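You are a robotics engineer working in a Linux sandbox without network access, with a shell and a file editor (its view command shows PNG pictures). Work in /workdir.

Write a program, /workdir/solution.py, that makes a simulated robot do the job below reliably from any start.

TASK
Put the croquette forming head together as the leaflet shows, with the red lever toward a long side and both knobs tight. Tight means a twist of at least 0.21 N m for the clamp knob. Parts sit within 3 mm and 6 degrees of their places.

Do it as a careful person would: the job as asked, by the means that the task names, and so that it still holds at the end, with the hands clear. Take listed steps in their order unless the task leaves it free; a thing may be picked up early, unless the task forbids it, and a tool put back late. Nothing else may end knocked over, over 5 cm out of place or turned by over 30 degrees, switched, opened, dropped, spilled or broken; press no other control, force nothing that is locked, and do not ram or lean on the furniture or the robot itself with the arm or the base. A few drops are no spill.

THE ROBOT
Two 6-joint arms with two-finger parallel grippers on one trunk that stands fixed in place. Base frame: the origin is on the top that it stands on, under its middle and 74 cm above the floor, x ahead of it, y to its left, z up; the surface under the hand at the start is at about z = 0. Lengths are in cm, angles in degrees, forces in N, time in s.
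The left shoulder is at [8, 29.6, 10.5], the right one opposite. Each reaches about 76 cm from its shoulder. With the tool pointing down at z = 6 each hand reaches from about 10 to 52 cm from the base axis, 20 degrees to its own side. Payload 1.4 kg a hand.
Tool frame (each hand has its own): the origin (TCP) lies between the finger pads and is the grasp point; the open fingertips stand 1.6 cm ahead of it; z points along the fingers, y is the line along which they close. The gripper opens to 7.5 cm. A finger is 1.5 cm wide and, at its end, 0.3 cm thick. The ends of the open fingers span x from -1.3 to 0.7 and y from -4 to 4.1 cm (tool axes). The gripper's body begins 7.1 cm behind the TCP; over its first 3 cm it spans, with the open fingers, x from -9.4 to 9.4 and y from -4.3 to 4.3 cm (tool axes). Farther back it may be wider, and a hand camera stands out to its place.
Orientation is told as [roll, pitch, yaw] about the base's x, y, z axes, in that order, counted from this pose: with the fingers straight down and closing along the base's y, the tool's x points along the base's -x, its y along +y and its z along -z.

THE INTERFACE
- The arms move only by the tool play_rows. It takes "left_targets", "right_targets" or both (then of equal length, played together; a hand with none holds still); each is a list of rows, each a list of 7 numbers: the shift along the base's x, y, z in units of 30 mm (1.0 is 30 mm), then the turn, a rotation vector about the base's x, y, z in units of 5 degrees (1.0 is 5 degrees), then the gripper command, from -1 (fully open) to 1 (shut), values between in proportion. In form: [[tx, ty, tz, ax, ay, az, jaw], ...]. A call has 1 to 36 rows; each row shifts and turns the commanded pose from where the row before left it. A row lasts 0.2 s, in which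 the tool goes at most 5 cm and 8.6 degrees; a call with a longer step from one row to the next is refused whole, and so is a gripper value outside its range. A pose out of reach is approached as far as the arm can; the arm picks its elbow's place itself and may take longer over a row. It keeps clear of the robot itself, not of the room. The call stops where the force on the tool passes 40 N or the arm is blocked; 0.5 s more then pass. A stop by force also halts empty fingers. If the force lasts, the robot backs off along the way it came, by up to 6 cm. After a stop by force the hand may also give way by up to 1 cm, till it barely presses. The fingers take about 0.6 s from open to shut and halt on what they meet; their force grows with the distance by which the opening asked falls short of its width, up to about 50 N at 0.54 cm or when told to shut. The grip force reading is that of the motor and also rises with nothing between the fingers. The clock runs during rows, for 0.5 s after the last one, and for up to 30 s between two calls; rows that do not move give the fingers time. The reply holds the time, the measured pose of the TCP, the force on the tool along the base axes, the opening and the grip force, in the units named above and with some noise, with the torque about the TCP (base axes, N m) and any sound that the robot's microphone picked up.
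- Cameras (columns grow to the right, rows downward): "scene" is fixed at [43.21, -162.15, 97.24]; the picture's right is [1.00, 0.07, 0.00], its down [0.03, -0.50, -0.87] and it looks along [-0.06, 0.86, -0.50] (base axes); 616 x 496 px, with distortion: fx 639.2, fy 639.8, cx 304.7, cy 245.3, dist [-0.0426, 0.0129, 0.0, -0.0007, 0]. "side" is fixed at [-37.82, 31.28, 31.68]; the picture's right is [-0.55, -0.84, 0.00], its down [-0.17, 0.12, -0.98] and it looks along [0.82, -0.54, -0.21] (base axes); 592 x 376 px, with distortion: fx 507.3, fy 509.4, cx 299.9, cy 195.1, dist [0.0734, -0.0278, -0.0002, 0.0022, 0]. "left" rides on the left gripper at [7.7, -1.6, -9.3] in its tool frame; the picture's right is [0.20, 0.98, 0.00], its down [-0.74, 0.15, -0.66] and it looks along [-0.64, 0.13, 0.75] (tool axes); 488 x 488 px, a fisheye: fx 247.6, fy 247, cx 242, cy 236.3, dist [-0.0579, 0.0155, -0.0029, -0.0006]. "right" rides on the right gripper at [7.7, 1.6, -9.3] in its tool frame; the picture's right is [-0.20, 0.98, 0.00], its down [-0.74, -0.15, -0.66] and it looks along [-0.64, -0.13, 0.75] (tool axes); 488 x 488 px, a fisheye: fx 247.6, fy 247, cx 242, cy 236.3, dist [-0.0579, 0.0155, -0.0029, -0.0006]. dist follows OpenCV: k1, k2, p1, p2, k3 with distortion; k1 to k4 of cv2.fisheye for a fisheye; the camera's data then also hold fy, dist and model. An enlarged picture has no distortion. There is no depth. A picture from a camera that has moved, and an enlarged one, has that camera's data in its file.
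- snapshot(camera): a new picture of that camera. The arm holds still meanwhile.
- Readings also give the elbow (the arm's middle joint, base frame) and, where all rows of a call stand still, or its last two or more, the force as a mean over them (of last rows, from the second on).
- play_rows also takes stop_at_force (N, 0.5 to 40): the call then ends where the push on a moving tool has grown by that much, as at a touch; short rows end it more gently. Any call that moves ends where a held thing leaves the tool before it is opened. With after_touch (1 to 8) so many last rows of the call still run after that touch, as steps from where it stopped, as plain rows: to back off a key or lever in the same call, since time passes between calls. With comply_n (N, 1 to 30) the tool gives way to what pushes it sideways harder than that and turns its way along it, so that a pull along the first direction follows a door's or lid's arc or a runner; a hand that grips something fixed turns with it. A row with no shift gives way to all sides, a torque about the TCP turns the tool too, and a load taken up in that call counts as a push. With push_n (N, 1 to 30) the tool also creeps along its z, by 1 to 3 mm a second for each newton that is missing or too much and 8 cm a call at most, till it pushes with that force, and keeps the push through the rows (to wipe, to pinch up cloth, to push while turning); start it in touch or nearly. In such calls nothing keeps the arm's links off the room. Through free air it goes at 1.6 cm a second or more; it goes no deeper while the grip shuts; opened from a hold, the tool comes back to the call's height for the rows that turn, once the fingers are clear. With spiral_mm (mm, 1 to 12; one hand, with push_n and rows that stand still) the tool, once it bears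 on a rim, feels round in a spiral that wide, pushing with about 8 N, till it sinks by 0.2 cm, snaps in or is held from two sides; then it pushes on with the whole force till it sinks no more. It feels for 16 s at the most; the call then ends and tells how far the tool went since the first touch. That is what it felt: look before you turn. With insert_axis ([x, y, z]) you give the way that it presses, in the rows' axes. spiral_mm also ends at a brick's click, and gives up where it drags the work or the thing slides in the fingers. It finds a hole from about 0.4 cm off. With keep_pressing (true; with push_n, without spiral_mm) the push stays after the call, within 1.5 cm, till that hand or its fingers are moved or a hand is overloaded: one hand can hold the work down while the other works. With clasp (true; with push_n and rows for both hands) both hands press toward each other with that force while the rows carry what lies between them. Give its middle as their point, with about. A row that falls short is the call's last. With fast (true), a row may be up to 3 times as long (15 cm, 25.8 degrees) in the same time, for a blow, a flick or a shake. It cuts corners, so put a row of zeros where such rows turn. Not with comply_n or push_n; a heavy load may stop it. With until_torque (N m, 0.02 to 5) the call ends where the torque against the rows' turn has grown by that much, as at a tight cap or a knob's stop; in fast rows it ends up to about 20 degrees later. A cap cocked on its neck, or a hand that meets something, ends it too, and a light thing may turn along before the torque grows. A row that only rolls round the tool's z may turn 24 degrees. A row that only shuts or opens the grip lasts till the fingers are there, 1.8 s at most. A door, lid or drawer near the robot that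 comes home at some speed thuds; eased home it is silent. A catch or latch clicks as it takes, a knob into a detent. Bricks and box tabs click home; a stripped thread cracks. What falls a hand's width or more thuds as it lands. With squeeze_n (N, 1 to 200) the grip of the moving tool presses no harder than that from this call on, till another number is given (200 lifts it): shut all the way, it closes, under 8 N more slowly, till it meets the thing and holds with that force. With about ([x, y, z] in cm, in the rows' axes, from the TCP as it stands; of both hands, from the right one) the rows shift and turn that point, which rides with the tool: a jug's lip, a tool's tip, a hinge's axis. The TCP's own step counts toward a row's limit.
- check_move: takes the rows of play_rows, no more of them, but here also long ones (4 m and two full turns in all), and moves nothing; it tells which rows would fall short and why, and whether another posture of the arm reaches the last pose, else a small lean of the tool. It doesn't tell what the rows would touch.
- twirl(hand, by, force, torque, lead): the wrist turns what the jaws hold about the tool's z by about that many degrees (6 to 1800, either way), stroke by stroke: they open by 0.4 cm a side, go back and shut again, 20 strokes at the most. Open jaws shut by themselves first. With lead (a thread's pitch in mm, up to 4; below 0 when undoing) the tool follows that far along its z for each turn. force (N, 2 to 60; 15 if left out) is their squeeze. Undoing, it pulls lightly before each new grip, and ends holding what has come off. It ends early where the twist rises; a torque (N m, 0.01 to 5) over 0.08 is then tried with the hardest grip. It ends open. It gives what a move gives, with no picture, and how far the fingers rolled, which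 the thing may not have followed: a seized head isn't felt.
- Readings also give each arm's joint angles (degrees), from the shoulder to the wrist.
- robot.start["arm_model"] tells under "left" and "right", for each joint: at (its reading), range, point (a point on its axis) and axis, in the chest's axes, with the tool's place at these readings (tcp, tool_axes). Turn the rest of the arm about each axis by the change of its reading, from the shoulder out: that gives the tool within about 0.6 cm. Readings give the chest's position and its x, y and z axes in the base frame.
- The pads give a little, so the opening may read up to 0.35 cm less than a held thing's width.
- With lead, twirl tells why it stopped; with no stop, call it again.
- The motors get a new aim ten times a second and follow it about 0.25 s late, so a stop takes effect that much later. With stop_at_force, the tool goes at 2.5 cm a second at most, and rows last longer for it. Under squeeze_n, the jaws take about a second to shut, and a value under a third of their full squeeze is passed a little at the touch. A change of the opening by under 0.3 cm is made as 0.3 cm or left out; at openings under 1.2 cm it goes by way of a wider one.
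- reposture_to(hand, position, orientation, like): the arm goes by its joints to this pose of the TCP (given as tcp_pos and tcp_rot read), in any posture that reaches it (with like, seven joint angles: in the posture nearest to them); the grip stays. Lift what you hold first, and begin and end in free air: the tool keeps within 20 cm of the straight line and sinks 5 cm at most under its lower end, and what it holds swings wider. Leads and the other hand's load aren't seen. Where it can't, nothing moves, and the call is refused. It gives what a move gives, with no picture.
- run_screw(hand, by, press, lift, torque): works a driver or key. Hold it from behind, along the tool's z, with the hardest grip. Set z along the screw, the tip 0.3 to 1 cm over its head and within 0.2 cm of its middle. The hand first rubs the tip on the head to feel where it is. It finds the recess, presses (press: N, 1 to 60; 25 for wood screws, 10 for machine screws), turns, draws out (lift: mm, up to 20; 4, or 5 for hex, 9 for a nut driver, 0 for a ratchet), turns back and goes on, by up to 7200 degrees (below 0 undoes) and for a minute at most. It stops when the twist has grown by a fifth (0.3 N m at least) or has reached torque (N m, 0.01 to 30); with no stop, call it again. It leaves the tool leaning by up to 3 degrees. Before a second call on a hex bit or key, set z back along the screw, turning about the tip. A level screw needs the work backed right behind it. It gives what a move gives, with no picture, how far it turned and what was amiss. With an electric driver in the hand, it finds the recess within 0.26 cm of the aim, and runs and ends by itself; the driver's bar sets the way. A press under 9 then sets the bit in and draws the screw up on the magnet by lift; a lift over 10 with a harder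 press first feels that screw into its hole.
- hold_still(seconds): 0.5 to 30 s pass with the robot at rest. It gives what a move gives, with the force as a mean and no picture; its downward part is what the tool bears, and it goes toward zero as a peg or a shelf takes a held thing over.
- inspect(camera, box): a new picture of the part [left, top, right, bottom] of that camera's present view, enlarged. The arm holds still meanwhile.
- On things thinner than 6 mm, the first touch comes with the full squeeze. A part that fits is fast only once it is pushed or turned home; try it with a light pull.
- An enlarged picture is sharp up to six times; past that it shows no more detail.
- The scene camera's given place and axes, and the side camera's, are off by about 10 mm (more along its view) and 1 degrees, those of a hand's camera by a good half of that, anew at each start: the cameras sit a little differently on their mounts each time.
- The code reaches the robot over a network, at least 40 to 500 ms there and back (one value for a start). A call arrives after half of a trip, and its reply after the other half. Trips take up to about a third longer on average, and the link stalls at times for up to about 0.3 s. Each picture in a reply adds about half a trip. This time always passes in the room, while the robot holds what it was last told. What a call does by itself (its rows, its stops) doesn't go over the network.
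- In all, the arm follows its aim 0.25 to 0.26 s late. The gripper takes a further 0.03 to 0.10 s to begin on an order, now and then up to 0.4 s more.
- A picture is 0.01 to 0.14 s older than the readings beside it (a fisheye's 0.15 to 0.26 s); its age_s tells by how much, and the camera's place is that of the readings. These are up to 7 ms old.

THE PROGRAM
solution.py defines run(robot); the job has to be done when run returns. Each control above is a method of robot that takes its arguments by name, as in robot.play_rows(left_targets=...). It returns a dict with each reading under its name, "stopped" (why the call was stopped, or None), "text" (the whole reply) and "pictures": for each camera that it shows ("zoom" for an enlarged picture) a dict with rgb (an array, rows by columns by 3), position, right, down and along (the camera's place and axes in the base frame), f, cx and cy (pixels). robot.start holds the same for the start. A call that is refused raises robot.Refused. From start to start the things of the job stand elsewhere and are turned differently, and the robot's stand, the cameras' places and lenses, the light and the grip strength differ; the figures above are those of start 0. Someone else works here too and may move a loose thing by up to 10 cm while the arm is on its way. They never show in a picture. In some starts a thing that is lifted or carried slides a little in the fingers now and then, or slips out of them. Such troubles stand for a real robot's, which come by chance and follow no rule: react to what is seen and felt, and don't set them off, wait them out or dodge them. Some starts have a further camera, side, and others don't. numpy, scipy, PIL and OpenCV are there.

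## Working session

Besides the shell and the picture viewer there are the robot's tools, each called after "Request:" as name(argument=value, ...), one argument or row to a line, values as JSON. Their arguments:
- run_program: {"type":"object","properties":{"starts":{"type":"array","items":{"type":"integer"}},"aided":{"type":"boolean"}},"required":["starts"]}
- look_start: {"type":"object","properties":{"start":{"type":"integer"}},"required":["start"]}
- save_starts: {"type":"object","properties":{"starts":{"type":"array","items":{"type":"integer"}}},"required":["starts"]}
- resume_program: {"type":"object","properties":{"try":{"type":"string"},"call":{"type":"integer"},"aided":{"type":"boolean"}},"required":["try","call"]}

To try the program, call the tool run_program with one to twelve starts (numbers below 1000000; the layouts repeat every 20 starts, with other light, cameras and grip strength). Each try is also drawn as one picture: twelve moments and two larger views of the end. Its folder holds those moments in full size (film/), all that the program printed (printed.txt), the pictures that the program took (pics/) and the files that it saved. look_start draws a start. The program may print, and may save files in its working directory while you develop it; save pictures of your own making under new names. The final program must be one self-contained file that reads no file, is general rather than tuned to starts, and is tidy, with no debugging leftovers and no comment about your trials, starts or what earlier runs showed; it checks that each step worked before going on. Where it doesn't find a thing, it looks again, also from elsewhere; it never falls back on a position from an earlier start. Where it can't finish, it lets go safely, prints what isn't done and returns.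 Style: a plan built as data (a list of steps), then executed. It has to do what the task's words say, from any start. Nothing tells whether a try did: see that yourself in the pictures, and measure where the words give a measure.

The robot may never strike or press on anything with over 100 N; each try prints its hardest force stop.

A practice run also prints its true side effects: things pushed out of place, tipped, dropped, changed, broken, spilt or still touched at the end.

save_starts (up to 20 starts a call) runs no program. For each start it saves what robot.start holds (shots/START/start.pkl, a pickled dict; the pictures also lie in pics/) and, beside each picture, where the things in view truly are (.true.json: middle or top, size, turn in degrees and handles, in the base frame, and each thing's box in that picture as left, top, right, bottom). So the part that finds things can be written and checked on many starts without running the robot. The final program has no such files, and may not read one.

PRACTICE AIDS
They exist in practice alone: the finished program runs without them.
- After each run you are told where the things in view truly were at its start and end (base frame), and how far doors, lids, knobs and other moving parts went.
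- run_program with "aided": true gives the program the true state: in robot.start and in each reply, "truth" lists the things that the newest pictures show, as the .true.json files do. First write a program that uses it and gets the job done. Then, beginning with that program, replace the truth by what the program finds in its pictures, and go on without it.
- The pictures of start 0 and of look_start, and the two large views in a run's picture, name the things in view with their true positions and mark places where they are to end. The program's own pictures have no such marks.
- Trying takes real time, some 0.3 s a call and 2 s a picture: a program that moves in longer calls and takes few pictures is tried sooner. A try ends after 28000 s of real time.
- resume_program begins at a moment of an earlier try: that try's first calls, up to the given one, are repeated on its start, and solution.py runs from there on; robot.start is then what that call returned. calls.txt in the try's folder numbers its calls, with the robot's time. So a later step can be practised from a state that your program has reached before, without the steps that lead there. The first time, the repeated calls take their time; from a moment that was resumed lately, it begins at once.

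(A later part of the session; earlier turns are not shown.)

```bash
cd /workdir; cat src/bench.py src/scout.py src/plan.py
```

```text
# ---------------------------------------------------------------- the map of the table

COUNTS = {"plate": 1, "ring": 1, "bridge": 1, "jaw": 6, "nozzle": 1, "knob": 2, "tube": 1, "sleeve": 2}
TALLEST_PART = 4.5
Evidence = namedtuple("Evidence", "weight share T")


class Part:
    """A thing on the table; once it is fitted, seat is its place in the plate's frame."""

    def __init__(self, kind, T):
        self.kind, self.shape, self.T, self.seat = kind, SHAPES[kind], T, None

    def middle(self):
        return apply(self.T, middle_of(self.kind))

    def points(self):
        return apply(self.T, self.shape.points)


def is_free(relief, kind, T):
    """Whether next to nothing else stands where the part would."""
    inner = middle_of(kind) + 0.8 * (SHAPES[kind].points[::8] - middle_of(kind))
    return np.mean(relief.under(apply(T, inner), 0.0) > 0.1) < 0.1


def same_place(kind, A, B):
    near = np.linalg.norm(apply(A, middle_of(kind)) - apply(B, middle_of(kind))) < 0.8 and A[:3, 2] @ B[:3, 2] > 0.98
    return near and (kind not in PERIODS or abs(wrap(yaw_of(A) - yaw_of(B), PERIODS[kind])) < 10)


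class Bench:
    """What stands where; used holds points at which there is known to be table."""

    def __init__(self, base):
        self.fixtures, self.parts = [(stands_shape(base), np.eye(4))], []
        self.used, self.struck, self.bad_grasps = [], [], []

    @property
    def plate(self):
        return self.of("plate")[0]

    def of(self, kind):
        return [p for p in self.parts if p.kind == kind]

    def loose(self, kind):
        return [p for p in self.of(kind) if p.seat is None]

    def fitted(self):
        return [p for p in self.parts if p.seat is not None and p.kind != "plate"]

    def missing(self):
        return [kind for kind, count in COUNTS.items() if len(self.of(kind)) < count]

    def bodies(self, *without):
        return self.fixtures + [(p.shape, p.T) for p in self.parts if p not in without]

    def relief(self, *without):
        return Relief(self.bodies(*without))

    def skyline(self, carried=None):
        """What the hand has to pass over: the known things, and any part that could stand anywhere."""
        return Relief(self.bodies(carried)[1:], TALLEST_PART if self.parts else STUD_TOP - 1.5)

    def add(self, kind, T):
        part = Part(kind, T)
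        part.seat = np.eye(4) if kind == "plate" else None
        self.parts.append(part)
        self.used.append(part.points()[::10, :2])
        return part

    def forget(self, part):
        self.parts = [p for p in self.parts if p is not part]
        self.struck.append(part)

    def strikes(self, kind, T):
        """How often such a part has been struck off the map at that place."""
        return sum(p.kind == kind and same_place(kind, p.T, T) for p in self.struck)

    def put_plate(self, T):
        for part in self.parts:
            if part.seat is not None:
                part.T = laid_flat("plate", T) @ part.seat

    def sight_assembly(self, view, without=None):
        """The plate's frame as the picture shows it, going by the plate and all that is fitted to it."""
        fixed = [self.plate] + [p for p in self.fitted() if p is not without]
        fit = seek(view, [(p.shape, p.seat) for p in fixed], self.plate.T, CALIBRATED, self.bodies(*fixed))
        if fit.share < 0.4:
            raise Trouble("the base plate is not where it was")
        self.put_plate(fit.X)
        return fit.X

    def sight_guides(self, view, kind):
        """The plate's frame, going in the end only by the parts of one kind, which are to guide the next."""
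        frame, eye = self.sight_assembly(view), inv(view.T)
        guides = [p for p in self.of(kind) if p.seat is not None]
        others = [(p.shape, eye @ (p.T if p.seat is None else frame @ p.seat)) for p in self.parts if p not in guides]
        spread = [0.1, 0.1, 0.02, 0.001, 0.001, 0.01]
        return view.T @ fit_edges(view, [(p.shape, p.seat) for p in guides], eye @ frame, spread, others, reach=8).X

    def evidence(self, views, kind, T, *without):
        """How much the pictures show of the place T, how well they agree that such a part is there, and its pose."""
        votes, bodies, enough = [], self.bodies(*without), min(450, 0.3 * len(SHAPES[kind].points))
        for view in views:
            distance = np.linalg.norm(apply(T, middle_of(kind)) - view.T[:3, 3])
            if distance < 42:
                fit = fit_part(view, kind, T, others=bodies, reach=max(6, 200 / distance))
                votes.append((min(1.0, (25 / distance) ** 2) * min(1.0, fit.count / enough) ** 2, fit))
        weight = sum(w for w, _ in votes)
        if weight == 0:
            return Evidence(0.0, 0.0, T)
        best = max(votes, key=lambda v: v[0] * v[1].share)[1]
        return Evidence(weight, sum(w * fit.share for w, fit in votes) / weight, laid_flat(kind, best.X))

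    def review(self, views):
        """Strike those loose parts off the map that the pictures show to be gone; tells whether there were any."""
        looked = [(p, self.evidence(views, p.kind, p.T, p)) for p in self.parts if p.seat is None]
        gone = [part for part, seen in looked if seen.weight > 0.7 and seen.share < 0.33]
        for part in gone:
            self.forget(part)
        return bool(gone)

    def detect(self, views, least, fallen_too):
        """Add those of the missing parts that the pictures show with at least so much support."""
        guesses = {kind: [] for kind in self.missing()}
        for overhead in map(Overhead, views if guesses else []):
            for kind in guesses:
                for tilt in tilts_of(kind) if fallen_too else [0]:
                    guesses[kind] += overhead.matches(kind, 10 if 0 < tilt < 180 else COUNTS[kind] + 4, tilt)
        for kind in guesses:
            relief, candidates = self.relief(), []
            for _, T in sorted(guesses[kind], key=lambda m: -m[0]):
                if is_free(relief, kind, T) and not any(same_place(kind, T, U) for _, U in candidates):
                    seen = self.evidence(views, kind, T)
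                    candidates.append((seen.share * seen.weight / (seen.weight + 0.2), seen.T))
            for support, T in sorted(candidates, key=lambda c: 0.1 * self.strikes(kind, c[1]) - c[0]):
                if support > least and kind in self.missing() and is_free(self.relief(), kind, T):
                    self.add(kind, T)


# ---------------------------------------------------------------- getting to know the table

# Stations about the arm's base are (azimuth, radius, height, lean); those round a point are (lean, side lean, spin).
FINGER_LOOKS = [(6.0, (15, 24, 13, -20)), (4.0, (-20, 24, 13, -15))]
NEAR_LOOKS = [(-20, 24, 13, -15), (15, 24, 13, -15), (48, 24, 13, -15), (74, 24, 13, -15),
              (68, 36, 12, 0), (42, 36, 12, 0), (15, 36, 12, 0), (-15, 36, 12, 0)]
FAR_LOOKS = [(-28, 45, 12, 10), (-8, 51, 12, 20), (8, 54, 13, 25), (22, 50, 13, 20), (46, 46, 12, 10), (70, 45, 12, 10)]
CIRCLE_LOOKS = [(0, 0, 0), (30, 0, 0), (10, 20, -90), (10, 20, -50),
                (10, -20, 90), (10, -20, 50), (-15, 0, 0), (15, 0, 20)]
LOOKING_OPENING = 0.6
# The support that a part needs from the pictures while there are more to take, and once there are none.
CERTAIN, LIKELY = 0.54, 0.43


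class Scout:
    """Looks over the table with the empty hand and keeps the map up to date."""

    def __init__(self, arm, bench):
        self.arm, self.bench, self.rounds = arm, bench, 0

    def go(self, T, opening=LOOKING_OPENING):
        self.arm.travel(self.arm.within_reach(T), self.bench.skyline(), opening)

    def looks(self, stations):
        """Pictures from those stations that can be reached; each new round of looking shifts them a little."""
        views, shift = [], (0, 6, -6)[self.rounds % 3]
        for azimuth, radius, height, lean in stations:
            with suppress(Unreachable, Halted):
                self.go(self.arm.station(azimuth + shift, radius, height, lean, spin=3 * shift))
                views.append(self.arm.look())
        return views

    def circle(self, centre, distance):
        """Take the hand round a point of the table at that distance; yields at every place that it gets to."""
        azimuth, _ = self.arm.polar(centre)
        for lean, side, spin in CIRCLE_LOOKS:
            tipped = pose(about_z(azimuth) @ turn([np.radians(side), 0, 0]), centre * (1, 1, 0))
            with suppress(Unreachable, Halted):
                self.go(backed(tipped @ tool_pose((0, 0, 2), 0, lean) @ pose(about_z(-spin)), distance))
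                yield

    def sight_fingers(self):
        """Where the fingers are as seen from their camera."""
        arm, fits, given = self.arm, [], inv(self.arm.given_mount)
        grid = lattice((1.2, 0.15), (1.2, 0.15), (1.2, 0.3), None, None, None)
        for opening, station in FINGER_LOOKS:
            self.go(arm.station(*station), opening)
            view = arm.look((124, 170, 364, 410))
            view.hidden, bodies = [], [(finger_outline(view.opening), np.eye(4))]
            start, _ = best_shift(view, bodies, given, grid, blur=4)
            fits.append(fit_edges(view, bodies, start, [0.6, 0.6, 0.6, 0.01, 0.01, 0.01], reach=14, prior=given))
        return [fit for fit in fits if fit.share > 0.55]

    def calibrate(self, views, fingers, plate):
        """Look at the plate from many sides to learn the arm's errors; gives the plate's pose."""
        arm, bodies = self.arm, [(SHAPES["plate"], np.eye(4))]
        views = views + [arm.look_at(apply(plate, SHAPES["plate"].points)) for _ in self.circle(plate[:3, 3], 10.5)]
        for span in (2.4, 0.6):
            sightings, grid = [], lattice((span, 0.3), (span, 0.3), None, None, None, (span / 25, 0.03))
            for view in views:
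                X, _ = best_shift(view, bodies, inv(arm.place_camera(view).T) @ plate, grid, blur=4)
                rough = fit_edges(view, bodies, X, UNCALIBRATED, reach=16)
                fit = fit_edges(view, bodies, rough.X, UNCALIBRATED, reach=6)
                if fit.share > 0.48 and fit.count >= 500:
                    sightings.append((view.joints, fit))
            if len(sightings) < 4:
                raise Trouble("the base plate could not be measured")
            plate = arm.calibrate(sightings, fingers, plate)
        return plate

    def survey(self):
        """Calibrate the arm and draw the first map."""
        arm, bench = self.arm, self.bench
        try:
            fingers = self.sight_fingers()
            views = self.looks(NEAR_LOOKS)
            plate = spot_plate(views)
            if plate is None:
                raise Trouble("the base plate was not found")
            bench.add("plate", self.calibrate(views, fingers, plate))
            views = [arm.place_camera(view) for view in views]
            bench.fixtures.append((SHAPES["leaflet"], find_leaflet(views, arm.chain.base)))
            bench.detect(views + self.looks(FAR_LOOKS), LIKELY, fallen_too=False)
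        finally:
            self.rounds += 1

    def search(self, point):
        """Look the table over around a point, and farther off for as long as parts are missing."""
        arm, bench = self.arm, self.bench
        azimuth, radius = arm.polar(point)
        radius = np.clip(radius, 20, 52)
        lean = np.interp(radius, (20, 36, 52), (-15, 0, 25))
        near = [(azimuth + np.degrees(side / radius), min(radius + out, 54), 11, lean)
                for side, out in ((0, 4), (9, -3), (-9, -3))]
        self.rounds += 1
        seen = []
        for stations in (near, NEAR_LOOKS[:4], NEAR_LOOKS[4:], FAR_LOOKS):
            views = self.looks(stations)
            bench.review(views)
            seen += views
            bench.detect(seen, LIKELY if stations is FAR_LOOKS else CERTAIN, fallen_too=True)
            if not bench.missing():
                return

    def find_plate_again(self):
        """Look for the plate around its last place, and farther off if it is not there."""
        bench = self.bench
        azimuth, radius = self.arm.polar(bench.plate.middle())
        for stations in ([(azimuth + side, radius - 2, 13, 5) for side in (-10, 10)], NEAR_LOOKS):
            T = spot_plate(self.looks(stations), [bench.plate.T], [(p.shape, p.seat) for p in bench.fitted()])
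            if T is not None:
                reversed_ends = abs(wrap(yaw_of(T) - yaw_of(bench.plate.T))) > 90
                bench.put_plate(T @ flat(0, 0, 180 * reversed_ends))
                return
        raise Trouble("the base plate was not found")


# ---------------------------------------------------------------- the plan

# seats: where the part may end (plate frame); onto: the parts that guide it; depth: how far it goes down on them;
# bias: how far to one side it starts, to keep off its neighbours; ease: how much sooner its way down ends, so that it
# is not pressed onto parts that it could drag along.
Fitting = namedtuple("Fitting", "name kind seats onto depth bias ease", defaults=[(0, 0, 0), 0.0])
Screwing = namedtuple("Screwing", "name seat")
JAW_BIASES = [(0, 0, 0)] + [(0.03, 0.06, 0)] * 4 + [(0.07, 0.015, 0)]
JAW_LEVEL = PLATE_TOP + JAW_TOP
BRIDGE_LEVEL = PLATE_TOP + SLEEVE_TOP
KNOB_LEVEL = BRIDGE_LEVEL + BRIDGE_TOP
THREAD_LEVEL = KNOB_LEVEL + 0.78
NOZZLE_LEVEL = KNOB_LEVEL - SPIGOT
STUDS = (("first", -STUD_X), ("second", STUD_X))
PLAN = [
    *(Fitting(f"jaw {k + 1} on its pin", "jaw", [flat(0, 0, 60 * k, PLATE_TOP)], "plate", JAW_TOP, bias)
      for k, bias in enumerate(JAW_BIASES)),
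    Fitting("drive ring over the pegs", "ring", [flat(0, 0, yaw, JAW_LEVEL) for yaw in (0, 180)], "jaw", 1.6,
            ease=0.4),
    *(Fitting(f"{which} sleeve on its stud", "sleeve", [flat(x, 0, 0, PLATE_TOP)], "plate", STUD_TOP - PLATE_TOP)
      for which, x in STUDS),
    Fitting("bridge on the studs", "bridge", [flat(0, 0, 0, BRIDGE_LEVEL)], "plate", STUD_TOP - BRIDGE_LEVEL),
    *(step for which, x in STUDS for step in (
        Fitting(f"{which} knob on its stud", "knob", [flat(x, 0, 0, THREAD_LEVEL)], "plate", STUD_TOP - THREAD_LEVEL),
        Screwing(f"{which} knob screwed tight", flat(x, 0, 0, KNOB_LEVEL)))),
    Fitting("nozzle in the bridge", "nozzle", [flat(0, 0, 0, NOZZLE_LEVEL)], "bridge", SPIGOT),
    Fitting("filling tube in the nozzle", "tube", [flat(0, 0, 0, NOZZLE_LEVEL + NOZZLE_TOP - SHANK)], "nozzle", SHANK),
]
```

```bash
cd /workdir; cat src/grasp.py src/kin.py
```

```text
# ---------------------------------------------------------------- choosing grasps

# ways: where the fingertips go and how the hand is turned (part frame); twins: turns that leave the part alike;
# rise: how far above its grasp the hand is clear of the part; leans: how the fingers may lean against the part's axis;
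# safe_lean: beyond it the fingers tend to ride off the part; askew: by how many degrees it may tilt as it is put down.
LEANS = (0, 7, 14, 20, 26, 32, 38, 42, 45, 47, 49, 51, -12, -24)
Grip = namedtuple("Grip", "ways width twins rise leans safe_lean askew", defaults=[LEANS, 180, 0])
ALL_ROUND = range(0, 360, 5)
GRIPS = {
    "jaw": Grip([((PEG[0], PEG[1], 1.6), yaw) for yaw in range(0, 360, 15)], 1.2, [0], 2.3),
    "ring": Grip([((*polar(3.47, a), 0.03), a + side) for a in range(-45, 226, 15) for side in (90, -90)],
                 4.2, [0], 1.6, safe_lean=20),
    "bridge": Grip([((0, 0, 0.12), 0)], 5.5, [0, 180], 1.8),
    "sleeve": Grip([((0, 0, 1.7), 0)], 1.8, ALL_ROUND, 2.4),
    "knob": Grip([((0, 0, 0.6), 0), ((0, 0, 1.15), 0)], 2.9, ALL_ROUND, 2.2),
    "nozzle": Grip([((0, 0, 1.8), 0)], 4.0, ALL_ROUND, 2.5),
    "tube": Grip([((0, 0, 3.3), 0)], 2.4, ALL_ROUND, 2.1),
}
# Good for moving a part nearer, but not firm enough for fitting it.
SPARE_GRIPS = {"ring": [Grip([((0, -LEVER, 1.0), yaw) for yaw in range(0, 360, 15)], 1.8, [0], 3.2)]}
# For parts that have fallen over; a hand that leans by RIGHTING_LEAN against one clears the table before and after.
RIGHTING_LEAN, LAID_ASKEW = -43, 20
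SIDE_LEANS = (-90, 90, -70, 110, -60, 60, 57, 55, 125, 135, -46, RIGHTING_LEAN, -41, -131, -135)
SIDE_HEIGHTS = {"sleeve": [2.0], "knob": [0.95, 0.35], "nozzle": [1.8], "tube": [3.2, 2.95]}
SIDE_GRIPS = {
    kind: Grip([((0, 0, z), 180) for z in heights], GRIPS[kind].width, range(0, 360, 15), 3.0, SIDE_LEANS, askew=6)
    for kind, heights in SIDE_HEIGHTS.items()
}
GRIP_POINT = np.array([-0.1, 0.0, FINGER_TIP])
STEEPEST_FITTING = 26
PICK_GAP, RELEASE_GAP = 1.7, 0.8
BAD_GRASP = np.array([0.2, 0.2, 0.2, 0.8])
ROLLS = (0, 14, -14, 22, -22)
EASY_GRASP, DETOUR_COST = 3.0, 1.5
Grasp = namedtuple("Grasp", "cost part grip hand target")
NO_GRASP = Grasp(np.inf, None, None, None, None)


def hand_on(way, lean):
    """The tool's pose in the part's frame."""
    point, yaw = way
    slope = np.sin(np.radians(lean))
    return tool_pose(np.add(point, (*polar(0.5 * slope, yaw), 0.45 * abs(slope))), yaw, lean) @ pose(p=-GRIP_POINT)


def awkwardness(arm, relief, T, opening, rise, sway=0.0):
    """A cost for having the hand at T and up to rise above it; infinite where it cannot be."""
    top = T if arm.margin(T) <= 1.5 else arm.above(T, rise, sway)
    margin = min(arm.margin(T), arm.margin(top))
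    if margin <= 1.5:
        return np.inf
    points = hand_points(round(opening, 1))
    points = apply(T, points) + (0.15 - 0.09 * (np.linalg.norm(points, axis=1) - 3.5).clip(0))[:, None] * UP
    if relief.clearance(points, 0.25) < 0:
        return np.inf
    tight = sum(cost for room, cost in ((0.5, 1.0), (1.0, 0.5), (1.75, 0.25)) if relief.clearance(points, room) < 0)
    strain = 0.08 * max(0, 12 - margin) + 0.15 * max(arm.stretch(T), arm.stretch(top) - 4)
    return tight + strain + 0.3 * arm.joints(T)[5] ** 2 + 3 * abs(T[2, 1])


def screened(arm, relief, T, part):
    """The share of the part that other things hide from the camera when the hand is at T."""
    points = part.shape.points
    P = np.linspace(apply(part.T, points[::len(points) // 16]), apply(T, arm.mount[:3, 3]), 25)[1:].reshape(-1, 3)
    return (P[:, 2] < relief.under(P, 0.0)).reshape(24, -1).any(0).mean()


def crowding(bench, part, T):
    """A cost for how near the part, if put at T, would come to those that still lie about."""
    here = apply(T, part.shape.points[::10])[:, None, :2]
    gaps = [np.linalg.norm(here - other.points()[::10, :2], axis=2).min()
            for other in bench.parts if other.seat is None and other is not part]
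    return sum(np.interp(room, (1.0, 2.5, 5.0), (6.0, 1.0, 0.0)) for room in gaps)


def has_failed(bench, T):
    return any(np.allclose(T, bad, rtol=0, atol=BAD_GRASP) for bad in bench.bad_grasps)


def pick_cost(arm, bench, relief, part, grip, T):
    if has_failed(bench, T):
        return np.inf
    cost = awkwardness(arm, relief, T, grip.width + PICK_GAP, grip.rise, 0.5)
    return cost + 4 * screened(arm, relief, raised(T, grip.rise), part) ** 2 if cost < np.inf else cost


def rolled(hand, roll):
    """The hand tipped sideways about its fingertips."""
    tips = pose(p=apply(hand, GRIP_POINT))
    return tips @ pose(turn(np.radians(roll) * unit(cross(hand[:3, 1], UP)))) @ inv(tips) @ hand


def best_grasp(arm, bench, parts, grip, targets, rise, steepest=180, roll=0):
    """The easiest way to take one of the parts to one of the target poses."""
    best, reliefs = NO_GRASP, [bench.relief(part) for part in parts]
    there = reliefs[0] if len(parts) == 1 else bench.relief()
    crowded = np.array([crowding(bench, parts[0], T) for T in targets], float)
    tilt = 90 * (1 - round(parts[0].T[2, 2]))
    for lean, way in product(grip.leans, grip.ways):
        slant = 0.03 * abs(abs(lean) - tilt) + 5 * (abs(lean) > grip.safe_lean)
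        if slant >= best.cost or abs(lean) > steepest:
            continue
        turned, puts = ([flat(0, 0, twin) @ hand_on(way, lean - less) for twin in grip.twins]
                        for less in (0, np.sign(lean) * grip.askew))
        cost, part, G = min(((slant + pick_cost(arm, bench, relief, part, grip, part.T @ rolled(G, roll)), part, G)
                             for part, relief in zip(parts, reliefs) for G in turned), key=lambda pick: pick[0])
        for (target, extra), put in product(zip(targets, crowded - crowded.min(initial=np.inf)), puts):
            if cost + extra < best.cost:
                total = cost + extra + awkwardness(arm, there, target @ put, grip.width + RELEASE_GAP, rise)
                if total < best.cost:
                    best = Grasp(total, part, grip, rolled(G, roll), target @ put @ inv(G))
    return best


def nearer_grasp(arm, bench, parts):
    """A way to move one of the parts to a free spot; the hand tips sideways only if it must."""
    best, kind = NO_GRASP, parts[0].kind
    for roll, grip, part in product(ROLLS, [GRIPS[kind], *SPARE_GRIPS.get(kind, [])], parts):
        if best.cost > EASY_GRASP:
            grasp = best_grasp(arm, bench, [part], grip, free_spots(arm, bench, part), grip.rise, roll=roll)
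            best = min(best, grasp, key=lambda g: g.cost)
    return best


def righting_grasp(arm, bench, part):
    """A way to stand a fallen part up, or else to lay it where that can be done."""
    grip, relief, lying = SIDE_GRIPS[part.kind], bench.relief(part), free_spots(arm, bench, part, LYING[part.kind])
    hand = hand_on(grip.ways[0], RIGHTING_LEAN)
    handy = [T for T in lying if awkwardness(arm, relief, T @ hand, grip.width + PICK_GAP, grip.rise) < 1.0]
    grasp = best_grasp(arm, bench, [part], grip, free_spots(arm, bench, part), grip.rise)
    if grasp.cost < 2 * EASY_GRASP:
        return grasp
    for spots, askew in product((handy, lying), (grip.askew, LAID_ASKEW)):
        grasp = best_grasp(arm, bench, [part], grip._replace(askew=askew), spots, grip.rise)
        if grasp is not NO_GRASP:
            break
    return grasp


def choose_grasp(arm, bench, parts, targets, rise):
    """The grasp to go on with, and whether it takes a part to a target or only to a better place."""
    standing = [part for part in parts if not has_fallen(part.T)]
    if not standing:
        return righting_grasp(arm, bench, parts[0]), False
    direct = best_grasp(arm, bench, standing, GRIPS[parts[0].kind], targets, rise, STEEPEST_FITTING)
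    detour = nearer_grasp(arm, bench, standing) if direct.cost > EASY_GRASP else NO_GRASP
    return (detour, False) if detour.cost + DETOUR_COST < direct.cost else (direct, True)


def free_spots(arm, bench, part, tilt=0):
    """Poses on empty table amid the places where parts have lain; roomy ones within easy reach, if there are any."""
    relief, spots = bench.relief(part), []
    known = cv2.convexHull(np.vstack(bench.used).astype(np.float32))
    headings = {0: range(0, PERIODS.get(part.kind, 45), 45), 180: (140, 180, 220)}.get(tilt, (0, 110, 180, 250))
    for room, radii, step in ((2.5, (28, 34, 40), 8), (1.25, range(22, 48, 3), 6)):
        for radius, azimuth, heading in product(radii, range(-20, 80, step), headings):
            x, y = arm.chain.base[:2] + polar(radius, azimuth)
            T = resting(part.kind, x, y, heading + (azimuth if tilt else 0), tilt)
            empty = relief.under(apply(T, part.shape.points[::6]), room).max() < 0.05
            if empty and cv2.pointPolygonTest(known, (x, y), True) > 3:
                spots.append(T)
        if len(spots) > 3:
            break
    return spots


def propped(part, T, hold, askew):
    """A held part's pose T on the table, tipped up by so many degrees to make room for the hand."""
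    middle, axis = pose(p=apply(T, middle_of(part.kind))), unit(cross(UP, (T @ inv(hold))[:3, 2]))
    T = middle @ pose(turn(np.radians(askew) * axis)) @ inv(middle) @ T
    return raised(T, -(part.shape.points @ T[2, :3]).min() - T[2, 3])


def place_to_lay(arm, bench, part, grip, hold):
    """Where a held part is best put down; a flat one may be let go at a slant from which it falls right side up."""
    relief, tilts, best, least = bench.relief(part), tilts_of(part.kind), None, np.inf
    for tilt, askew in product(sorted({*tilts, 180}), (0, 15, 30, 40, 48, 56)):
        handicap = 4 * (tilt > 0) + 8 * (tilt not in tilts) + askew * (0.06 if part.kind in PERIODS else 0.4)
        for spot in free_spots(arm, bench, part, tilt) if handicap < least else []:
            extra = handicap + crowding(bench, part, spot)
            for twin in grip.twins if extra < least else []:
                T = propped(part, spot @ flat(0, 0, twin), hold, askew)
                cost = extra + awkwardness(arm, relief, T @ inv(hold), grip.width + RELEASE_GAP, 2.0)
                if cost < least:
                    best, least = T, cost
    if best is None:
        raise Trouble(f"there is no room to put the {part.kind} down")
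    return best


STROKE_STEP, KNOB_OPENING = 10, 4.6


def best_stroke(arm, bench, knob):
    """Poses of the hand about the knob's foot, in clockwise order, for the longest stroke that the arm can make."""
    foot, relief, best = pose(p=knob.T[:3, 3]), bench.relief(knob), []
    azimuth, _ = arm.polar(knob.middle())

    def feasible(hand):
        return np.isfinite(awkwardness(arm, relief, raised(foot @ hand, -0.8), KNOB_OPENING, 1.5))

    for lean in (0, 7, 14, 20, 26, 32):
        hands = [hand_on(((0, 0, 0.7), azimuth + a), lean) for a in range(90, -91, -STROKE_STEP)]
        longest = max((list(span) for possible, span in groupby(hands, feasible) if possible), key=len, default=[])
        if len(longest) > len(best) + 2:
            best = longest
    if len(best) < 5:
        raise Trouble("the hand cannot turn the knob")
    return best
"""Puts the croquette forming head together with the right arm and its camera.

The arm surveys the table, learns its own errors from the base plate, and then works through PLAN. Every part is taken
and lined up by fitting its model's edges to pictures, and is checked at its seat before the next step begins. After a
mishap the table is looked over again and the step is repeated. Lengths are in cm; poses are 4 x 4 matrices.
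"""
from collections import Counter, namedtuple
from contextlib import suppress
from functools import lru_cache
from itertools import groupby, product

import cv2
import numpy as np
from scipy.optimize import least_squares
from scipy.spatial import ConvexHull
from scipy.spatial.transform import Rotation


# ---------------------------------------------------------------- poses and kinematics

UP = np.array([0.0, 0.0, 1.0])
DOWN_AXES = np.diag([-1.0, 1.0, -1.0])


def turn(vec):
    """Rotation matrix of a rotation vector (radians)."""
    x, y, z = vec
    a = (x * x + y * y + z * z) ** 0.5
    if a < 1e-12:
        return np.eye(3)
    k = np.array([[0, -z, y], [z, 0, -x], [-y, x, 0]]) / a
    return np.eye(3) + np.sin(a) * k + (1 - np.cos(a)) * k @ k


def turn_of(R):
    return Rotation.from_matrix(R).as_rotvec()


def about_z(deg):
    return turn([0, 0, np.radians(deg)])


def pose(R=None, p=(0, 0, 0)):
    T = np.eye(4)
    if R is not None:
        T[:3, :3] = R
    T[:3, 3] = p
    return T


def flat(x, y, yaw=0.0, z=0.0):
    return pose(about_z(yaw), (x, y, z))


def inv(T):
    return pose(T[:3, :3].T, -T[:3, :3].T @ T[:3, 3])


def apply(T, P):
    return np.asarray(P, float) @ T[:3, :3].T + T[:3, 3]


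def nudge(T, d):
    """T shifted by d[:3] and turned by d[3:] in its own frame."""
    return T @ pose(turn(d[3:]), d[:3])


def gap(A, B):
    """The d for which nudge(A, d) is B."""
    D = inv(A) @ B
    return np.r_[D[:3, 3], turn_of(D[:3, :3])]


def yaw_of(T):
    return np.degrees(np.arctan2(T[1, 0] - T[0, 1], T[0, 0] + T[1, 1]))


def wrap(deg, period=360.0):
    return (deg + period / 2) % period - period / 2


def unit(v):
    v = np.asarray(v, float)
    return v / (np.linalg.norm(v, axis=-1, keepdims=True) + 1e-12)


def nearest_rotation(M):
    u, _, vt = np.linalg.svd(M)
    return u @ vt


def cross(a, b):
    return np.array([a[1] * b[2] - a[2] * b[1], a[2] * b[0] - a[0] * b[2], a[0] * b[1] - a[1] * b[0]])


def polar(r, deg):
    return r * np.cos(np.radians(deg)), r * np.sin(np.radians(deg))


def angle_about(axis, a, b):
    """The turn about the axis that takes a toward b (radians)."""
    return np.arctan2(axis @ cross(a, b), a @ b - (a @ axis) * (b @ axis))


def raised(T, height, up=UP):
    return pose(T[:3, :3], T[:3, 3] + height * up)


def backed(T, distance):
    """The tool's pose T drawn back along the fingers."""
    return T @ pose(p=(0, 0, -distance))


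def tool_pose(p, yaw, lean=0.0):
    """The tool pointing down, turned by yaw, its fingers then swung away from the camera by lean."""
    return pose(about_z(yaw) @ turn([0, -np.radians(lean), 0]) @ DOWN_AXES, p)


class Chain:
    """Forward and inverse kinematics of one arm, in the base frame."""

    JOINTS = [0, 1, 3, 4, 5, 6]

    def __init__(self, start, side):
        m = start["arm_model"][side]
        chest = np.array(start["chest position"])
        self.zero = np.radians(m["at"])[self.JOINTS]
        self.limits = np.radians(m["range"])[self.JOINTS]
        self.limits[2, 0] = np.radians(22)
        self.points = P = np.array(m["point"])[self.JOINTS] + chest
        self.axes = A = unit(np.array(m["axis"])[self.JOINTS])
        self.tool = pose(nearest_rotation(np.array(m["tool_axes"]).T), m["tcp"] + chest)
        self.wrist = P[5] + A[5] * ((P[4] - P[5]) @ A[5])
        self.base = np.r_[P[0, :2], 0.0]

    def forward(self, q):
        T = self.tool
        for point, axis, angle in zip(self.points[::-1], self.axes[::-1], (q - self.zero)[::-1]):
            R = turn(axis * angle)
            T = pose(R, point - R @ point) @ T
        return T

    def inverse(self, T):
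        """The elbow-up joint angles that come nearest to T (limits not applied)."""
        P, A, d = self.points, self.axes, np.zeros(6)
        D = T @ inv(self.tool)
        wrist = apply(D, self.wrist) - P[0]
        d[0] = angle_about(A[0], self.wrist - P[0], wrist)
        back = turn(-d[0] * A[0])
        R = back @ D[:3, :3]
        pitch = angle_about(A[1], A[5], R @ A[5])
        pitched = turn(pitch * A[1])
        span = P[0] + back @ wrist + pitched @ (P[3] - self.wrist) - P[1]
        upper, fore, span = (v - A[1] * (v @ A[1]) for v in (P[2] - P[1], P[3] - P[2], span))
        bend = (span @ span - upper @ upper - fore @ fore) / (2 * np.sqrt((upper @ upper) * (fore @ fore)))
        d[2] = np.arccos(np.clip(bend, -1, 1)) - angle_about(A[1], upper, fore)
        d[1] = angle_about(A[1], upper + turn(d[2] * A[1]) @ fore, span)
        d[3] = pitch - d[1] - d[2]
        d[4] = angle_about(A[4], A[5], pitched.T @ R @ A[5])
        d[5] = angle_about(A[5], A[4], (pitched @ turn(d[4] * A[4])).T @ R @ A[4])
        return wrap(self.zero + d, 2 * np.pi)

    def margins(self, q):
        """Degrees from each joint to its nearer limit."""
        return np.degrees(np.minimum(q - self.limits[:, 0], self.limits[:, 1] - q))
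```

```bash
cd /workdir; cat src/debug.py src/drop.py src/cfg.py; ls runs | grep 036; cat tools/t37.py
```

```text
# ================= development layer (not part of the final program)
import pickle as _pk, time as _time, traceback as _tb, os as _os
np.set_printoptions(precision=2, suppress=True, linewidth=220)
_LOG = open('log.txt', 'w'); _T0 = _time.time(); _VIEWS = []; _FITS = []; _DEG = np.array([1, 1, 1, 57.3, 57.3, 57.3]); _ST = {'n': 0, 'job': None, 'truth': []}
tilt_of = lambda T: np.degrees(np.arccos(min(1.0, abs(T[2, 2]))))
def note(*a):
    print('%4d %4.0f' % (_ST['n'], _time.time() - _T0), *a, file=_LOG, flush=True)
class _Robot:
    def __init__(s, r): s.r = r; s.start = r.start; s.Refused = r.Refused; s.calls = []; s.C = read_pose(r.start, 'right'); s.chain = Chain(r.start, 'right') if 'arm_model' in r.start else Chain(_pk.load(open(RESUME, 'rb'))['start'], 'right')
    def __getattr__(s, n):
        def f(**k):
            r = getattr(s.r, n)(**k); _ST['n'] += 1
            for row in k.get('right_targets', ()):
                s.C = pose(turn(np.radians(5 * np.array(row[3:6]))) @ s.C[:3, :3], s.C[:3, 3] + 3 * np.array(row[:3]))
            if r.get('stopped') or 'out of reach' in r.get('text', ''): s.C = read_pose(r, 'right')
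            r['cmd'] = np.degrees(s.chain.inverse(s.C))
            s.calls.append((n, {a: b for a, b in k.items() if 'targets' not in a}, {a: b for a, b in r.items() if a not in ('pictures', 'text')}))
            odd = [l for l in r.get('text', '').split('\n') if l.strip() and not l.startswith(('t:', 'left_', 'right_', 'chest', 'right joints allow', 'left joints allow'))]
            if odd and n not in ('inspect', 'snapshot'): note('TEXT', [l[:400] for l in odd])
            if _ST['n'] >= STOP_AT: raise KeyError('stop')
            if r.get('stopped'): note('STOPPED', r['stopped'][:90], r.get('right_tcp_pos'), 'w', r.get('right_grip_width'))
            if np.linalg.norm(r.get('right_force', 0)) > 15: note('FORCE', r['right_force'])
            return r
        return f
_look = Arm.look
def _look2(s, box=None):
    v = _look(s, box); v.id = len(_VIEWS)
    _VIEWS.append({k: x for k, x in v.__dict__.items() if k not in ('rgb', 'image', 'field', 'hidden')} | {'n': _ST['n'], 'mount': s.mount}); return v
Arm.look = _look2
_NAME = {id(s): k for k, s in SHAPES.items()}
_fit_edges = fit_edges
def fit_edges(view, bodies, X, spread, others=(), reach=10, prior=None, rivals=None):
    f = _fit_edges(view, bodies, X, spread, others, reach, prior, rivals)
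    if _ST.get('rec') and hasattr(view, 'id'):
        nm = lambda B: [(_NAME.get(id(s)), b) for s, b in B if id(s) in _NAME]
        _FITS.append((view.id, nm(bodies), f.X, nm(others), f.share, X if prior is None else prior, spread))
        note('   fit v%d %s share %.2f n %d' % (view.id, _NAME.get(id(bodies[0][0])), f.share, f.count), gap(X if prior is None else prior, f.X) * _DEG)
    return f
def _wrap(cls, name, after=None, before=None):
    old = getattr(cls, name)
    def f(s, *a, **k):
        if before: before(s, *a, **k)
        r = old(s, *a, **k)
        if after: after(s, r, *a, **k)
        return r
    setattr(cls, name, f)
def _base(A, B): return np.r_[B[:3, 3] - A[:3, 3], np.degrees(turn_of(B[:3, :3] @ A[:3, :3].T))]
_F = lambda arm: np.array(arm.reply.get('right_force'))
def _quiet(cls, name):
    old = getattr(cls, name)
    def f(*a, **k):
        was = _ST.get('rec'); _ST['rec'] = False
        try: return old(*a, **k)
        finally: _ST['rec'] = was
    setattr(cls, name, f)
for _c, _n in ((Bench, 'detect'), (Bench, 'review'), (Scout, 'survey'), (Scout, 'find_plate_again')): _quiet(_c, _n)
_wrap(Arm, 'settle', lambda s, r, T, *a: note('   settle', _base(T, s.tool()), _F(s), 'q', np.degrees(s.chain.inverse(s.read())).round(), 'cmd-q', (s.reply['cmd'] - np.degrees(s.chain.inverse(s.read()))).round(1)))
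_wrap(Arm, 'calibrate', lambda s, r, S, F, P: note('calibrate', len(S), len(F), np.degrees(s.offsets), gap(s.given_mount, s.mount) * _DEG, 'rms', np.array([gap(s.chain.forward(q + s.offsets) @ s.mount, r @ inv(f.X)) for q, f in S]).std(0) * _DEG))
_wrap(Arm, 'lower', lambda s, r, T: note('   lower', _base(T, s.tool()), _F(s)))
_wrap(Arm, 'touch_down', lambda s, r, m: note('   touched', s.tool()[:3, 3], s.goal()[:3, 3], _F(s)))
_wrap(Hand, 'pick', lambda s, r, g, w: note('  picked w %.2f' % s.arm.opening(), 'hold vs plan', gap(inv(g.hand), s.hold) * _DEG), lambda s, g, w: note('  pick', g.part.kind, 'cost %.1f' % g.cost, 'az/r', np.array(s.arm.polar(g.part.middle())), 'q', np.degrees(s.arm.joints(g.part.T @ g.hand)).round(), 'lean %.0f' % tilt_of(g.hand)))
_wrap(Hand, 'slid_hold', lambda s, r, *a: note('  SLID?', gap(s.hold, r) * _DEG))
_wrap(Hand, 'set_down', None, lambda s, T: note('  SETDOWN', s.part.kind, _describe(s.part.kind, T)))
_wrap(Fitter, 'level', lambda s, r, T: note('  level', gap(T, s.arm.tool() @ s.hand.hold) * _DEG, _F(s.arm)))
_wrap(Fitter, 'insert', None, lambda s, T: note('  insert'))
_wrap(Fitter, 'check_seat', None, lambda s, *a: note('  check'))
_wrap(Screwer, 'sight_knob', lambda s, r, *a: note('  KNOB height %.2f' % r, 'plate', s.bench.plate.T[:2, 3], round(yaw_of(s.bench.plate.T), 1)))
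_wrap(Screwer, 'run_down', lambda s, r, *a: note('  RUN %.2f' % r, 'w', s.arm.opening()))
_wrap(Screwer, 'tighten', lambda s, r, f, st, idle: note('  TIGHTEN', r, 'idle %.2f' % idle, np.array([c[2]['right_ft_torque'][2] for c in _ST['robot'].calls[_ST['t0']:]])), lambda s, *a: _ST.update(t0=len(_ST['robot'].calls)))
_wrap(Bench, 'forget', None, lambda s, p: note('  FORGET', p.kind, p.middle()))
_wrap(Bench, 'add', lambda s, p, *a: note('  part', p.kind, p.middle()[:2], round(yaw_of(p.T)), round(p.T[2, 2], 1)))
_wrap(Scout, 'search', lambda s, r, p: note('SEARCHED', s.bench.missing()), lambda s, p: note('SEARCH', p))
_wrap(Scout, 'survey', lambda s, r: note('SURVEYED', s.bench.missing()))
_wrap(Scout, 'find_plate_again', lambda s, r: note('REPLATE', gap(_ST['pl'], s.bench.plate.T) * _DEG), lambda s: _ST.update(pl=s.bench.plate.T))
def _describe(kind, T): return '%s up %s tilt %.0f minz %.2f' % (apply(T, middle_of(kind)).round(1), T[:3, 2].round(2), np.degrees(np.arccos(T[2, 2].clip(-1, 1))), apply(T, SHAPES[kind].points)[:, 2].min())
_find_askew = find_askew
def find_askew(views, bench, kind, centre):
    was, _ST['rec'], out, ev = _ST.get('rec'), False, [], Bench.evidence
    def ev2(s, views, kind, T, *w):
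        e = ev(s, views, kind, T, *w); out.append((round(e.share, 2), round(e.weight, 1), len(out), _describe(kind, T))); return e
    Bench.evidence = ev2; a = _ST['jobb'].arm
    _pk.dump(dict(parts=[(p.kind, p.T, p.seat) for p in bench.parts], leaflet=bench.fixtures[1][1], used=bench.used, kind=kind, c=centre, ids=[v.id for v in views], arm=dict(offsets=a.offsets, mount=a.mount)), open('case%d.pkl' % _ST['n'], 'wb'))
    try: T = _find_askew(views, bench, kind, centre)
    finally: _ST['rec'], Bench.evidence = was, ev
    note('ASKEW', kind, 'near', centre, len(views), 'views ->', T is not None and _describe(kind, T))
    for o in sorted(out, reverse=True)[:3]: note('     cand', *o)
    return T
_wrap(Rescuer, 'close_on', lambda s, r, g: note('  SNATCHED w %.2f' % s.arm.opening(), _describe(g.part.kind, g.part.T), gap(g.part.T @ g.hand, s.arm.tool()) * _DEG, _F(s.arm)), lambda s, g: note('  SNATCH cost %.1f width' % g.cost, g.grip.width, 'z', (g.part.T @ g.hand)[:3, 2], 'y', (g.part.T @ g.hand)[:3, 1], 'q', np.degrees(s.arm.joints(g.part.T @ g.hand)).round()))
_wrap(Fitter, 'check_jaws', None, lambda s: note('JAWCHECK'))
def _stock(job, step, troubled):
    _ST['jobb'] = job
    if job.bench.parts and not troubled: _save(job, PLAN.index(step))
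    note('STEP', PLAN.index(step), step.name, 'AGAIN' * troubled)
_wrap(Job, 'take_stock', None, _stock)
_misalignment = misalignment
def misalignment(kind, miss):
    r = _misalignment(kind, miss); note('  MISS %.3f' % r, miss * _DEG); return r
_print = print
def print(*a, **k):
    if 'file' not in k: note('TROUBLE', *a)
    _print(*a, **k)
def _save(job, k):
    a, b = job.arm, job.bench
    _pk.dump(dict(offsets=a.offsets, mount=a.mount, given=a.given_mount, aim=a.aim, asked=a.asked, parts=[(p.kind, p.T, p.seat) for p in b.parts], done={n: b.parts.index(p) for n, p in job.done.items() if p in b.parts}, leaflet=b.fixtures[1][1], used=b.used, n=_ST['n'], start={k: x for k, x in _ST['start'].items() if k != 'pictures'} | {'pictures': {'right': _ST['start']['pictures']['right']}}), open('state%d.pkl' % k, 'wb'))
def _restore(robot, fn):
    d = _pk.load(open(fn, 'rb')); robot.start = _ST['start'] = d['start']; job = Job(robot); a, b = job.arm, job.bench
    a.offsets, a.mount, a.aim, a.asked = d['offsets'], d['mount'], d['aim'], d['asked']
    for kind, T, seat in d['parts']: b.add(kind, T).seat = seat
    job.done = {n: b.parts[i] for n, i in d['done'].items()}
    b.fixtures.append((SHAPES['leaflet'], d['leaflet'])); b.used = d['used']; _ST['n'] = d['n']
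    a.reply = robot.hold_still(seconds=0.5)
    return job
RESUME = None; SKIP = (); STOP_AT = 10**9
_run = run
def run(robot):
    robot = _ST['robot'] = _Robot(robot); _ST['start'] = robot.start; _ST['rec'] = True
    PLAN[:] = [s for k, s in enumerate(PLAN) if k not in SKIP]
    try:
        if RESUME:
            job = _restore(robot, RESUME); job.work(); job.withdraw(); print([s.name for s in job.pending()])
        else: _run(robot)
    except Exception as e:
        note('FAILED', repr(e), _tb.format_exc()[-900:]); print('FAILED', repr(e))
    print('calls', _ST['n'], 'time', round(_time.time() - _T0), 'cpu', round(_time.process_time()), 'MB', __import__('resource').getrusage(0).ru_maxrss // 1000)
    _pk.dump((_VIEWS, _FITS, robot.calls), open('dbg.pkl', 'wb'))

# dev hook: open the jaws in mid-carry
_DROP = {'armed': False, 'steps': None}
_pj = Arm.play_joints
def _pj2(s, path, **k):
    if _DROP['armed'] and len(path) > 6:
        _DROP['armed'] = False; rng = _DROP['rng']; hand = _ST['job'].hand
        n = max(1, int(len(path) * rng.uniform(*DROP_SPAN[hand.part.kind])))
        _pj(s, path[:n], **k)
        if rng.uniform() < DROP_TIP.get(hand.part.kind, 0):
            T = raised(s.goal(), 2.0); T = pose(turn(np.radians(rng.choice([-1, 1]) * rng.uniform(35, 55)) * about_z(s.polar(T[:3, 3])[0])[:, 0]) @ T[:3, :3], T[:3, 3])
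            if s.margin(T) > 2: s.move(T, 2.0); path, n = [s.joints(T)] * 6, 1
        s.asked = s.opening() + 1.5
        _pj(s, (path + path[-1:] * 5)[n:n + 4], **k)
        note('DROPPED', hand.part.kind, 'at', s.tool()[:3, 3], 'plate', _ST['job'].bench.plate.T[:2, 3])
        s.asked = 0.0
        _pj(s, (path + path[-1:] * 5)[n + 3:n + 4], **k)
        raise Halted('dropped')
    _pj(s, path, **k)
Arm.play_joints = _pj2
def _stock2(job, step, troubled):
    _ST['job'], _ST['step'] = job, step
    if _DROP['steps'] is None:
        _DROP['rng'] = np.random.default_rng(int(abs(_ST['start']['right_tcp_pos'][0] * 1000 + _ST['start']['right_force'][0] * 77 + _ST['start']['left_force'][1] * 1300)))
        _DROP['steps'] = dict(DROPS)
_wrap(Job, 'take_stock', None, _stock2)
def _arm_drop(fitter, step, seat):
    key = next((k for k in _DROP['steps'] if step.name.startswith(k)), None)
    if key and _DROP['steps'][key] > 0:
        _DROP['steps'][key] -= 1; _DROP['armed'] = True
_wrap(Fitter, 'enter', None, _arm_drop)
SKIP=(11,13)
DROPS={'second sleeve':1,'bridge':2,'nozzle':1,'filling':2}
DROP_SPAN={'bridge':(0.3,0.9),'sleeve':(0.55,0.95),'nozzle':(0.5,0.95),'tube':(0.5,0.95),'knob':(0.5,0.95)}
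DROP_TIP={}
_run2=run
def run(robot):
    global SKIP,DROPS,DROP_SPAN,DROP_TIP
    if list(robot.start['right_tcp_pos']) in ([39.67,-29.68,12.36],[39.76,-29.66,11.78],[39.64,-29.79,11.93],[39.78,-29.66,11.72]):
        SKIP=(7,8,9,10,11,12,13,14,15)
        DROPS={'jaw 2':1,'jaw 4':1,'jaw 6':1,'drive':2}
        DROP_SPAN={'jaw':(0.1,0.7),'ring':(0.35,0.75)}
        DROP_TIP={'jaw':0.7}
    _run2(robot)
036_start20
036_start21
036_start23
036_start25
036_start27
036_start29
036_start31
036_start34
036_start35
036_start37
036_start38
036_start42
# sprawl finder: t37.py CASE
import sys,time
_b=sys.argv[:];sys.argv=sys.argv[:1]
exec(open('/workdir/tools/t22.py').read())
def case(name):
    d=pickle.load(open(f'/workdir/cases/{name}.pkl','rb'))
    class R: start=d['arm']['start']
    arm=Arm(R);arm.offsets,arm.mount=d['arm']['offsets'],d['arm']['mount'];b=Bench(arm.chain.base)
    for kind,T,seat in d['parts']: b.add(kind,T).seat=seat
    b.fixtures.append((SHAPES['leaflet'],d['leaflet']));b.used=d['used']
    views=[]
    for x in d['views']:
        v=mkview(x);v.hidden=[(gripper_shape(v.opening),inv(arm.mount))];views.append(v)
    return arm,b,views,d['kind'],d['c']
def show_grasp(arm,b,g,fn,T=None):
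    T=g.part.T@g.hand if T is None else T;H=apply(T,hand_points(round(g.grip.width+PICK_GAP,1)));c=T[:3,3]*(1,1,0)
    y=unit(T[:3,1]*(1,1,0));x=cross(y,UP);ims=[]
    for u,v in ((x,y),(x,UP),(y,UP)):
        im=np.full((440,440,3),255,np.uint8);o=220 if v is not UP else 420
        if v is UP: cv2.line(im,(0,420),(440,420),(0,160,0))
        for P,col in [(p.points(),(255,0,0) if p is g.part else (150,150,150)) for p in b.parts]+[(H,(0,0,255))]:
            for p in P-c: cv2.circle(im,(int(220+20*p@u),int(o-20*p@v)),int(col[2]==255),col,-1)
        ims.append(Image.fromarray(im))
    mont(ims,fn,3)
def describe(kind,T): return '%s up %s tilt %.0f minz %.2f'%(apply(T,middle_of(kind)).round(1),T[:3,2].round(2),np.degrees(np.arccos(T[2,2].clip(-1,1))),apply(T,SHAPES[kind].points)[:,2].min())
if __name__=='__main__' and len(_b)>1:
    arm,b,views,kind,c=case(_b[1])
    def worth(v):
        q=apply(inv(v.T),c); return np.linalg.norm(q)**2/max(q[2],1e-3)
    near=sorted(views,key=worth)[:6] if len(views)>8 else views
    ev=Bench.evidence;out=[]
    def ev2(s,views,kind,T,*w):
        e=ev(s,views,kind,T,*w);out.append((e.share,describe(kind,T)+' w %.1f'%e.weight,T));return e
    Bench.evidence=ev2
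    t=time.time();T=find_askew(near,b,kind,c);print('find %.0fs'%(time.time()-t),T is not None and describe(kind,T))
    for k,o in sorted(enumerate(out),key=lambda o:-o[1][0])[:5]: print('  ',k,'%.2f'%o[0],o[1])
    mont([draw(v,[([(SHAPES[kind],max(out,key=lambda o:o[0])[2] if T is None else T)],inv(v.T))],1.0) for v in near],'/tmp/%s.png'%_b[1],4)
    if T is not None:
        pickle.dump(T,open('/tmp/%s.T'%_b[1],'wb'))
        part=b.add(kind,T);t=time.time();g=rescuing_grasp(arm,b,part);print('grasp %.0fs'%(time.time()-t),g.cost)
        if g is not NO_GRASP: print(g.grip.width,'z',(T@g.hand)[:3,2],'y',(T@g.hand)[:3,1],'q',np.degrees(arm.joints(T@g.hand)).round());show_grasp(arm,b,g,'/tmp/%s_g.png'%_b[1])
        if g is not NO_GRASP:
            h=Hand(arm,b);h.note_held(part,g.grip,inv(g.hand));arm.grip=lambda *a,**k:0;arm.opening=lambda:1.0;h.lift_clear=lambda r:0
            h.set_down=lambda U:(print('down',describe(kind,U),'z',(U@g.hand)[:3,2],'y',(U@g.hand)[:3,1],'q',np.degrees(arm.joints(U@g.hand)).round()),setattr(part,'T',U),show_grasp(arm,b,g,'/tmp/%s_d.png'%_b[1]))
            t=time.time();h.free();print('%.0fs'%(time.time()-t))
```

```bash
cd /workdir; for s in 20 29 25; do echo "=== $s"; grep -n -i -E "cannot get|drop|rescue|askew|trouble" runs/036_start$s/printed.txt | head -30; done
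```

```text
=== 20
1:second sleeve on its stud: dropped
2:bridge on the studs: dropped
3:bridge on the studs: the hand cannot get at the bridge
4:bridge on the studs: the hand cannot get at the bridge
5:bridge on the studs: the hand cannot get at the bridge
6:bridge on the studs: the hand cannot get at the bridge
7:bridge on the studs: the hand cannot get at the bridge
8:bridge on the studs: the hand cannot get at the bridge
9:bridge on the studs: the hand cannot get at the bridge
10:bridge on the studs: the hand cannot get at the bridge
=== 29
1:second sleeve on its stud: dropped
2:second sleeve on its stud: the hand cannot get at the sleeve
3:second sleeve on its stud: the hand cannot get at the sleeve
4:second sleeve on its stud: the hand cannot get at the sleeve
5:second sleeve on its stud: the hand cannot get at the sleeve
6:second sleeve on its stud: the hand cannot get at the sleeve
7:second sleeve on its stud: the hand cannot get at the sleeve
8:second sleeve on its stud: the hand cannot get at the sleeve
=== 25
2:second sleeve on its stud: dropped
3:bridge on the studs: dropped
4:bridge on the studs: dropped
5:nozzle in the bridge: dropped
6:filling tube in the nozzle: dropped
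7:filling tube in the nozzle: the hand cannot get at the tube
9:filling tube in the nozzle: the hand cannot get at the tube
12:filling tube in the nozzle: the hand cannot get at the tube
13:filling tube in the nozzle: the hand cannot get at the tube
14:filling tube in the nozzle: the hand cannot get at the tube
```

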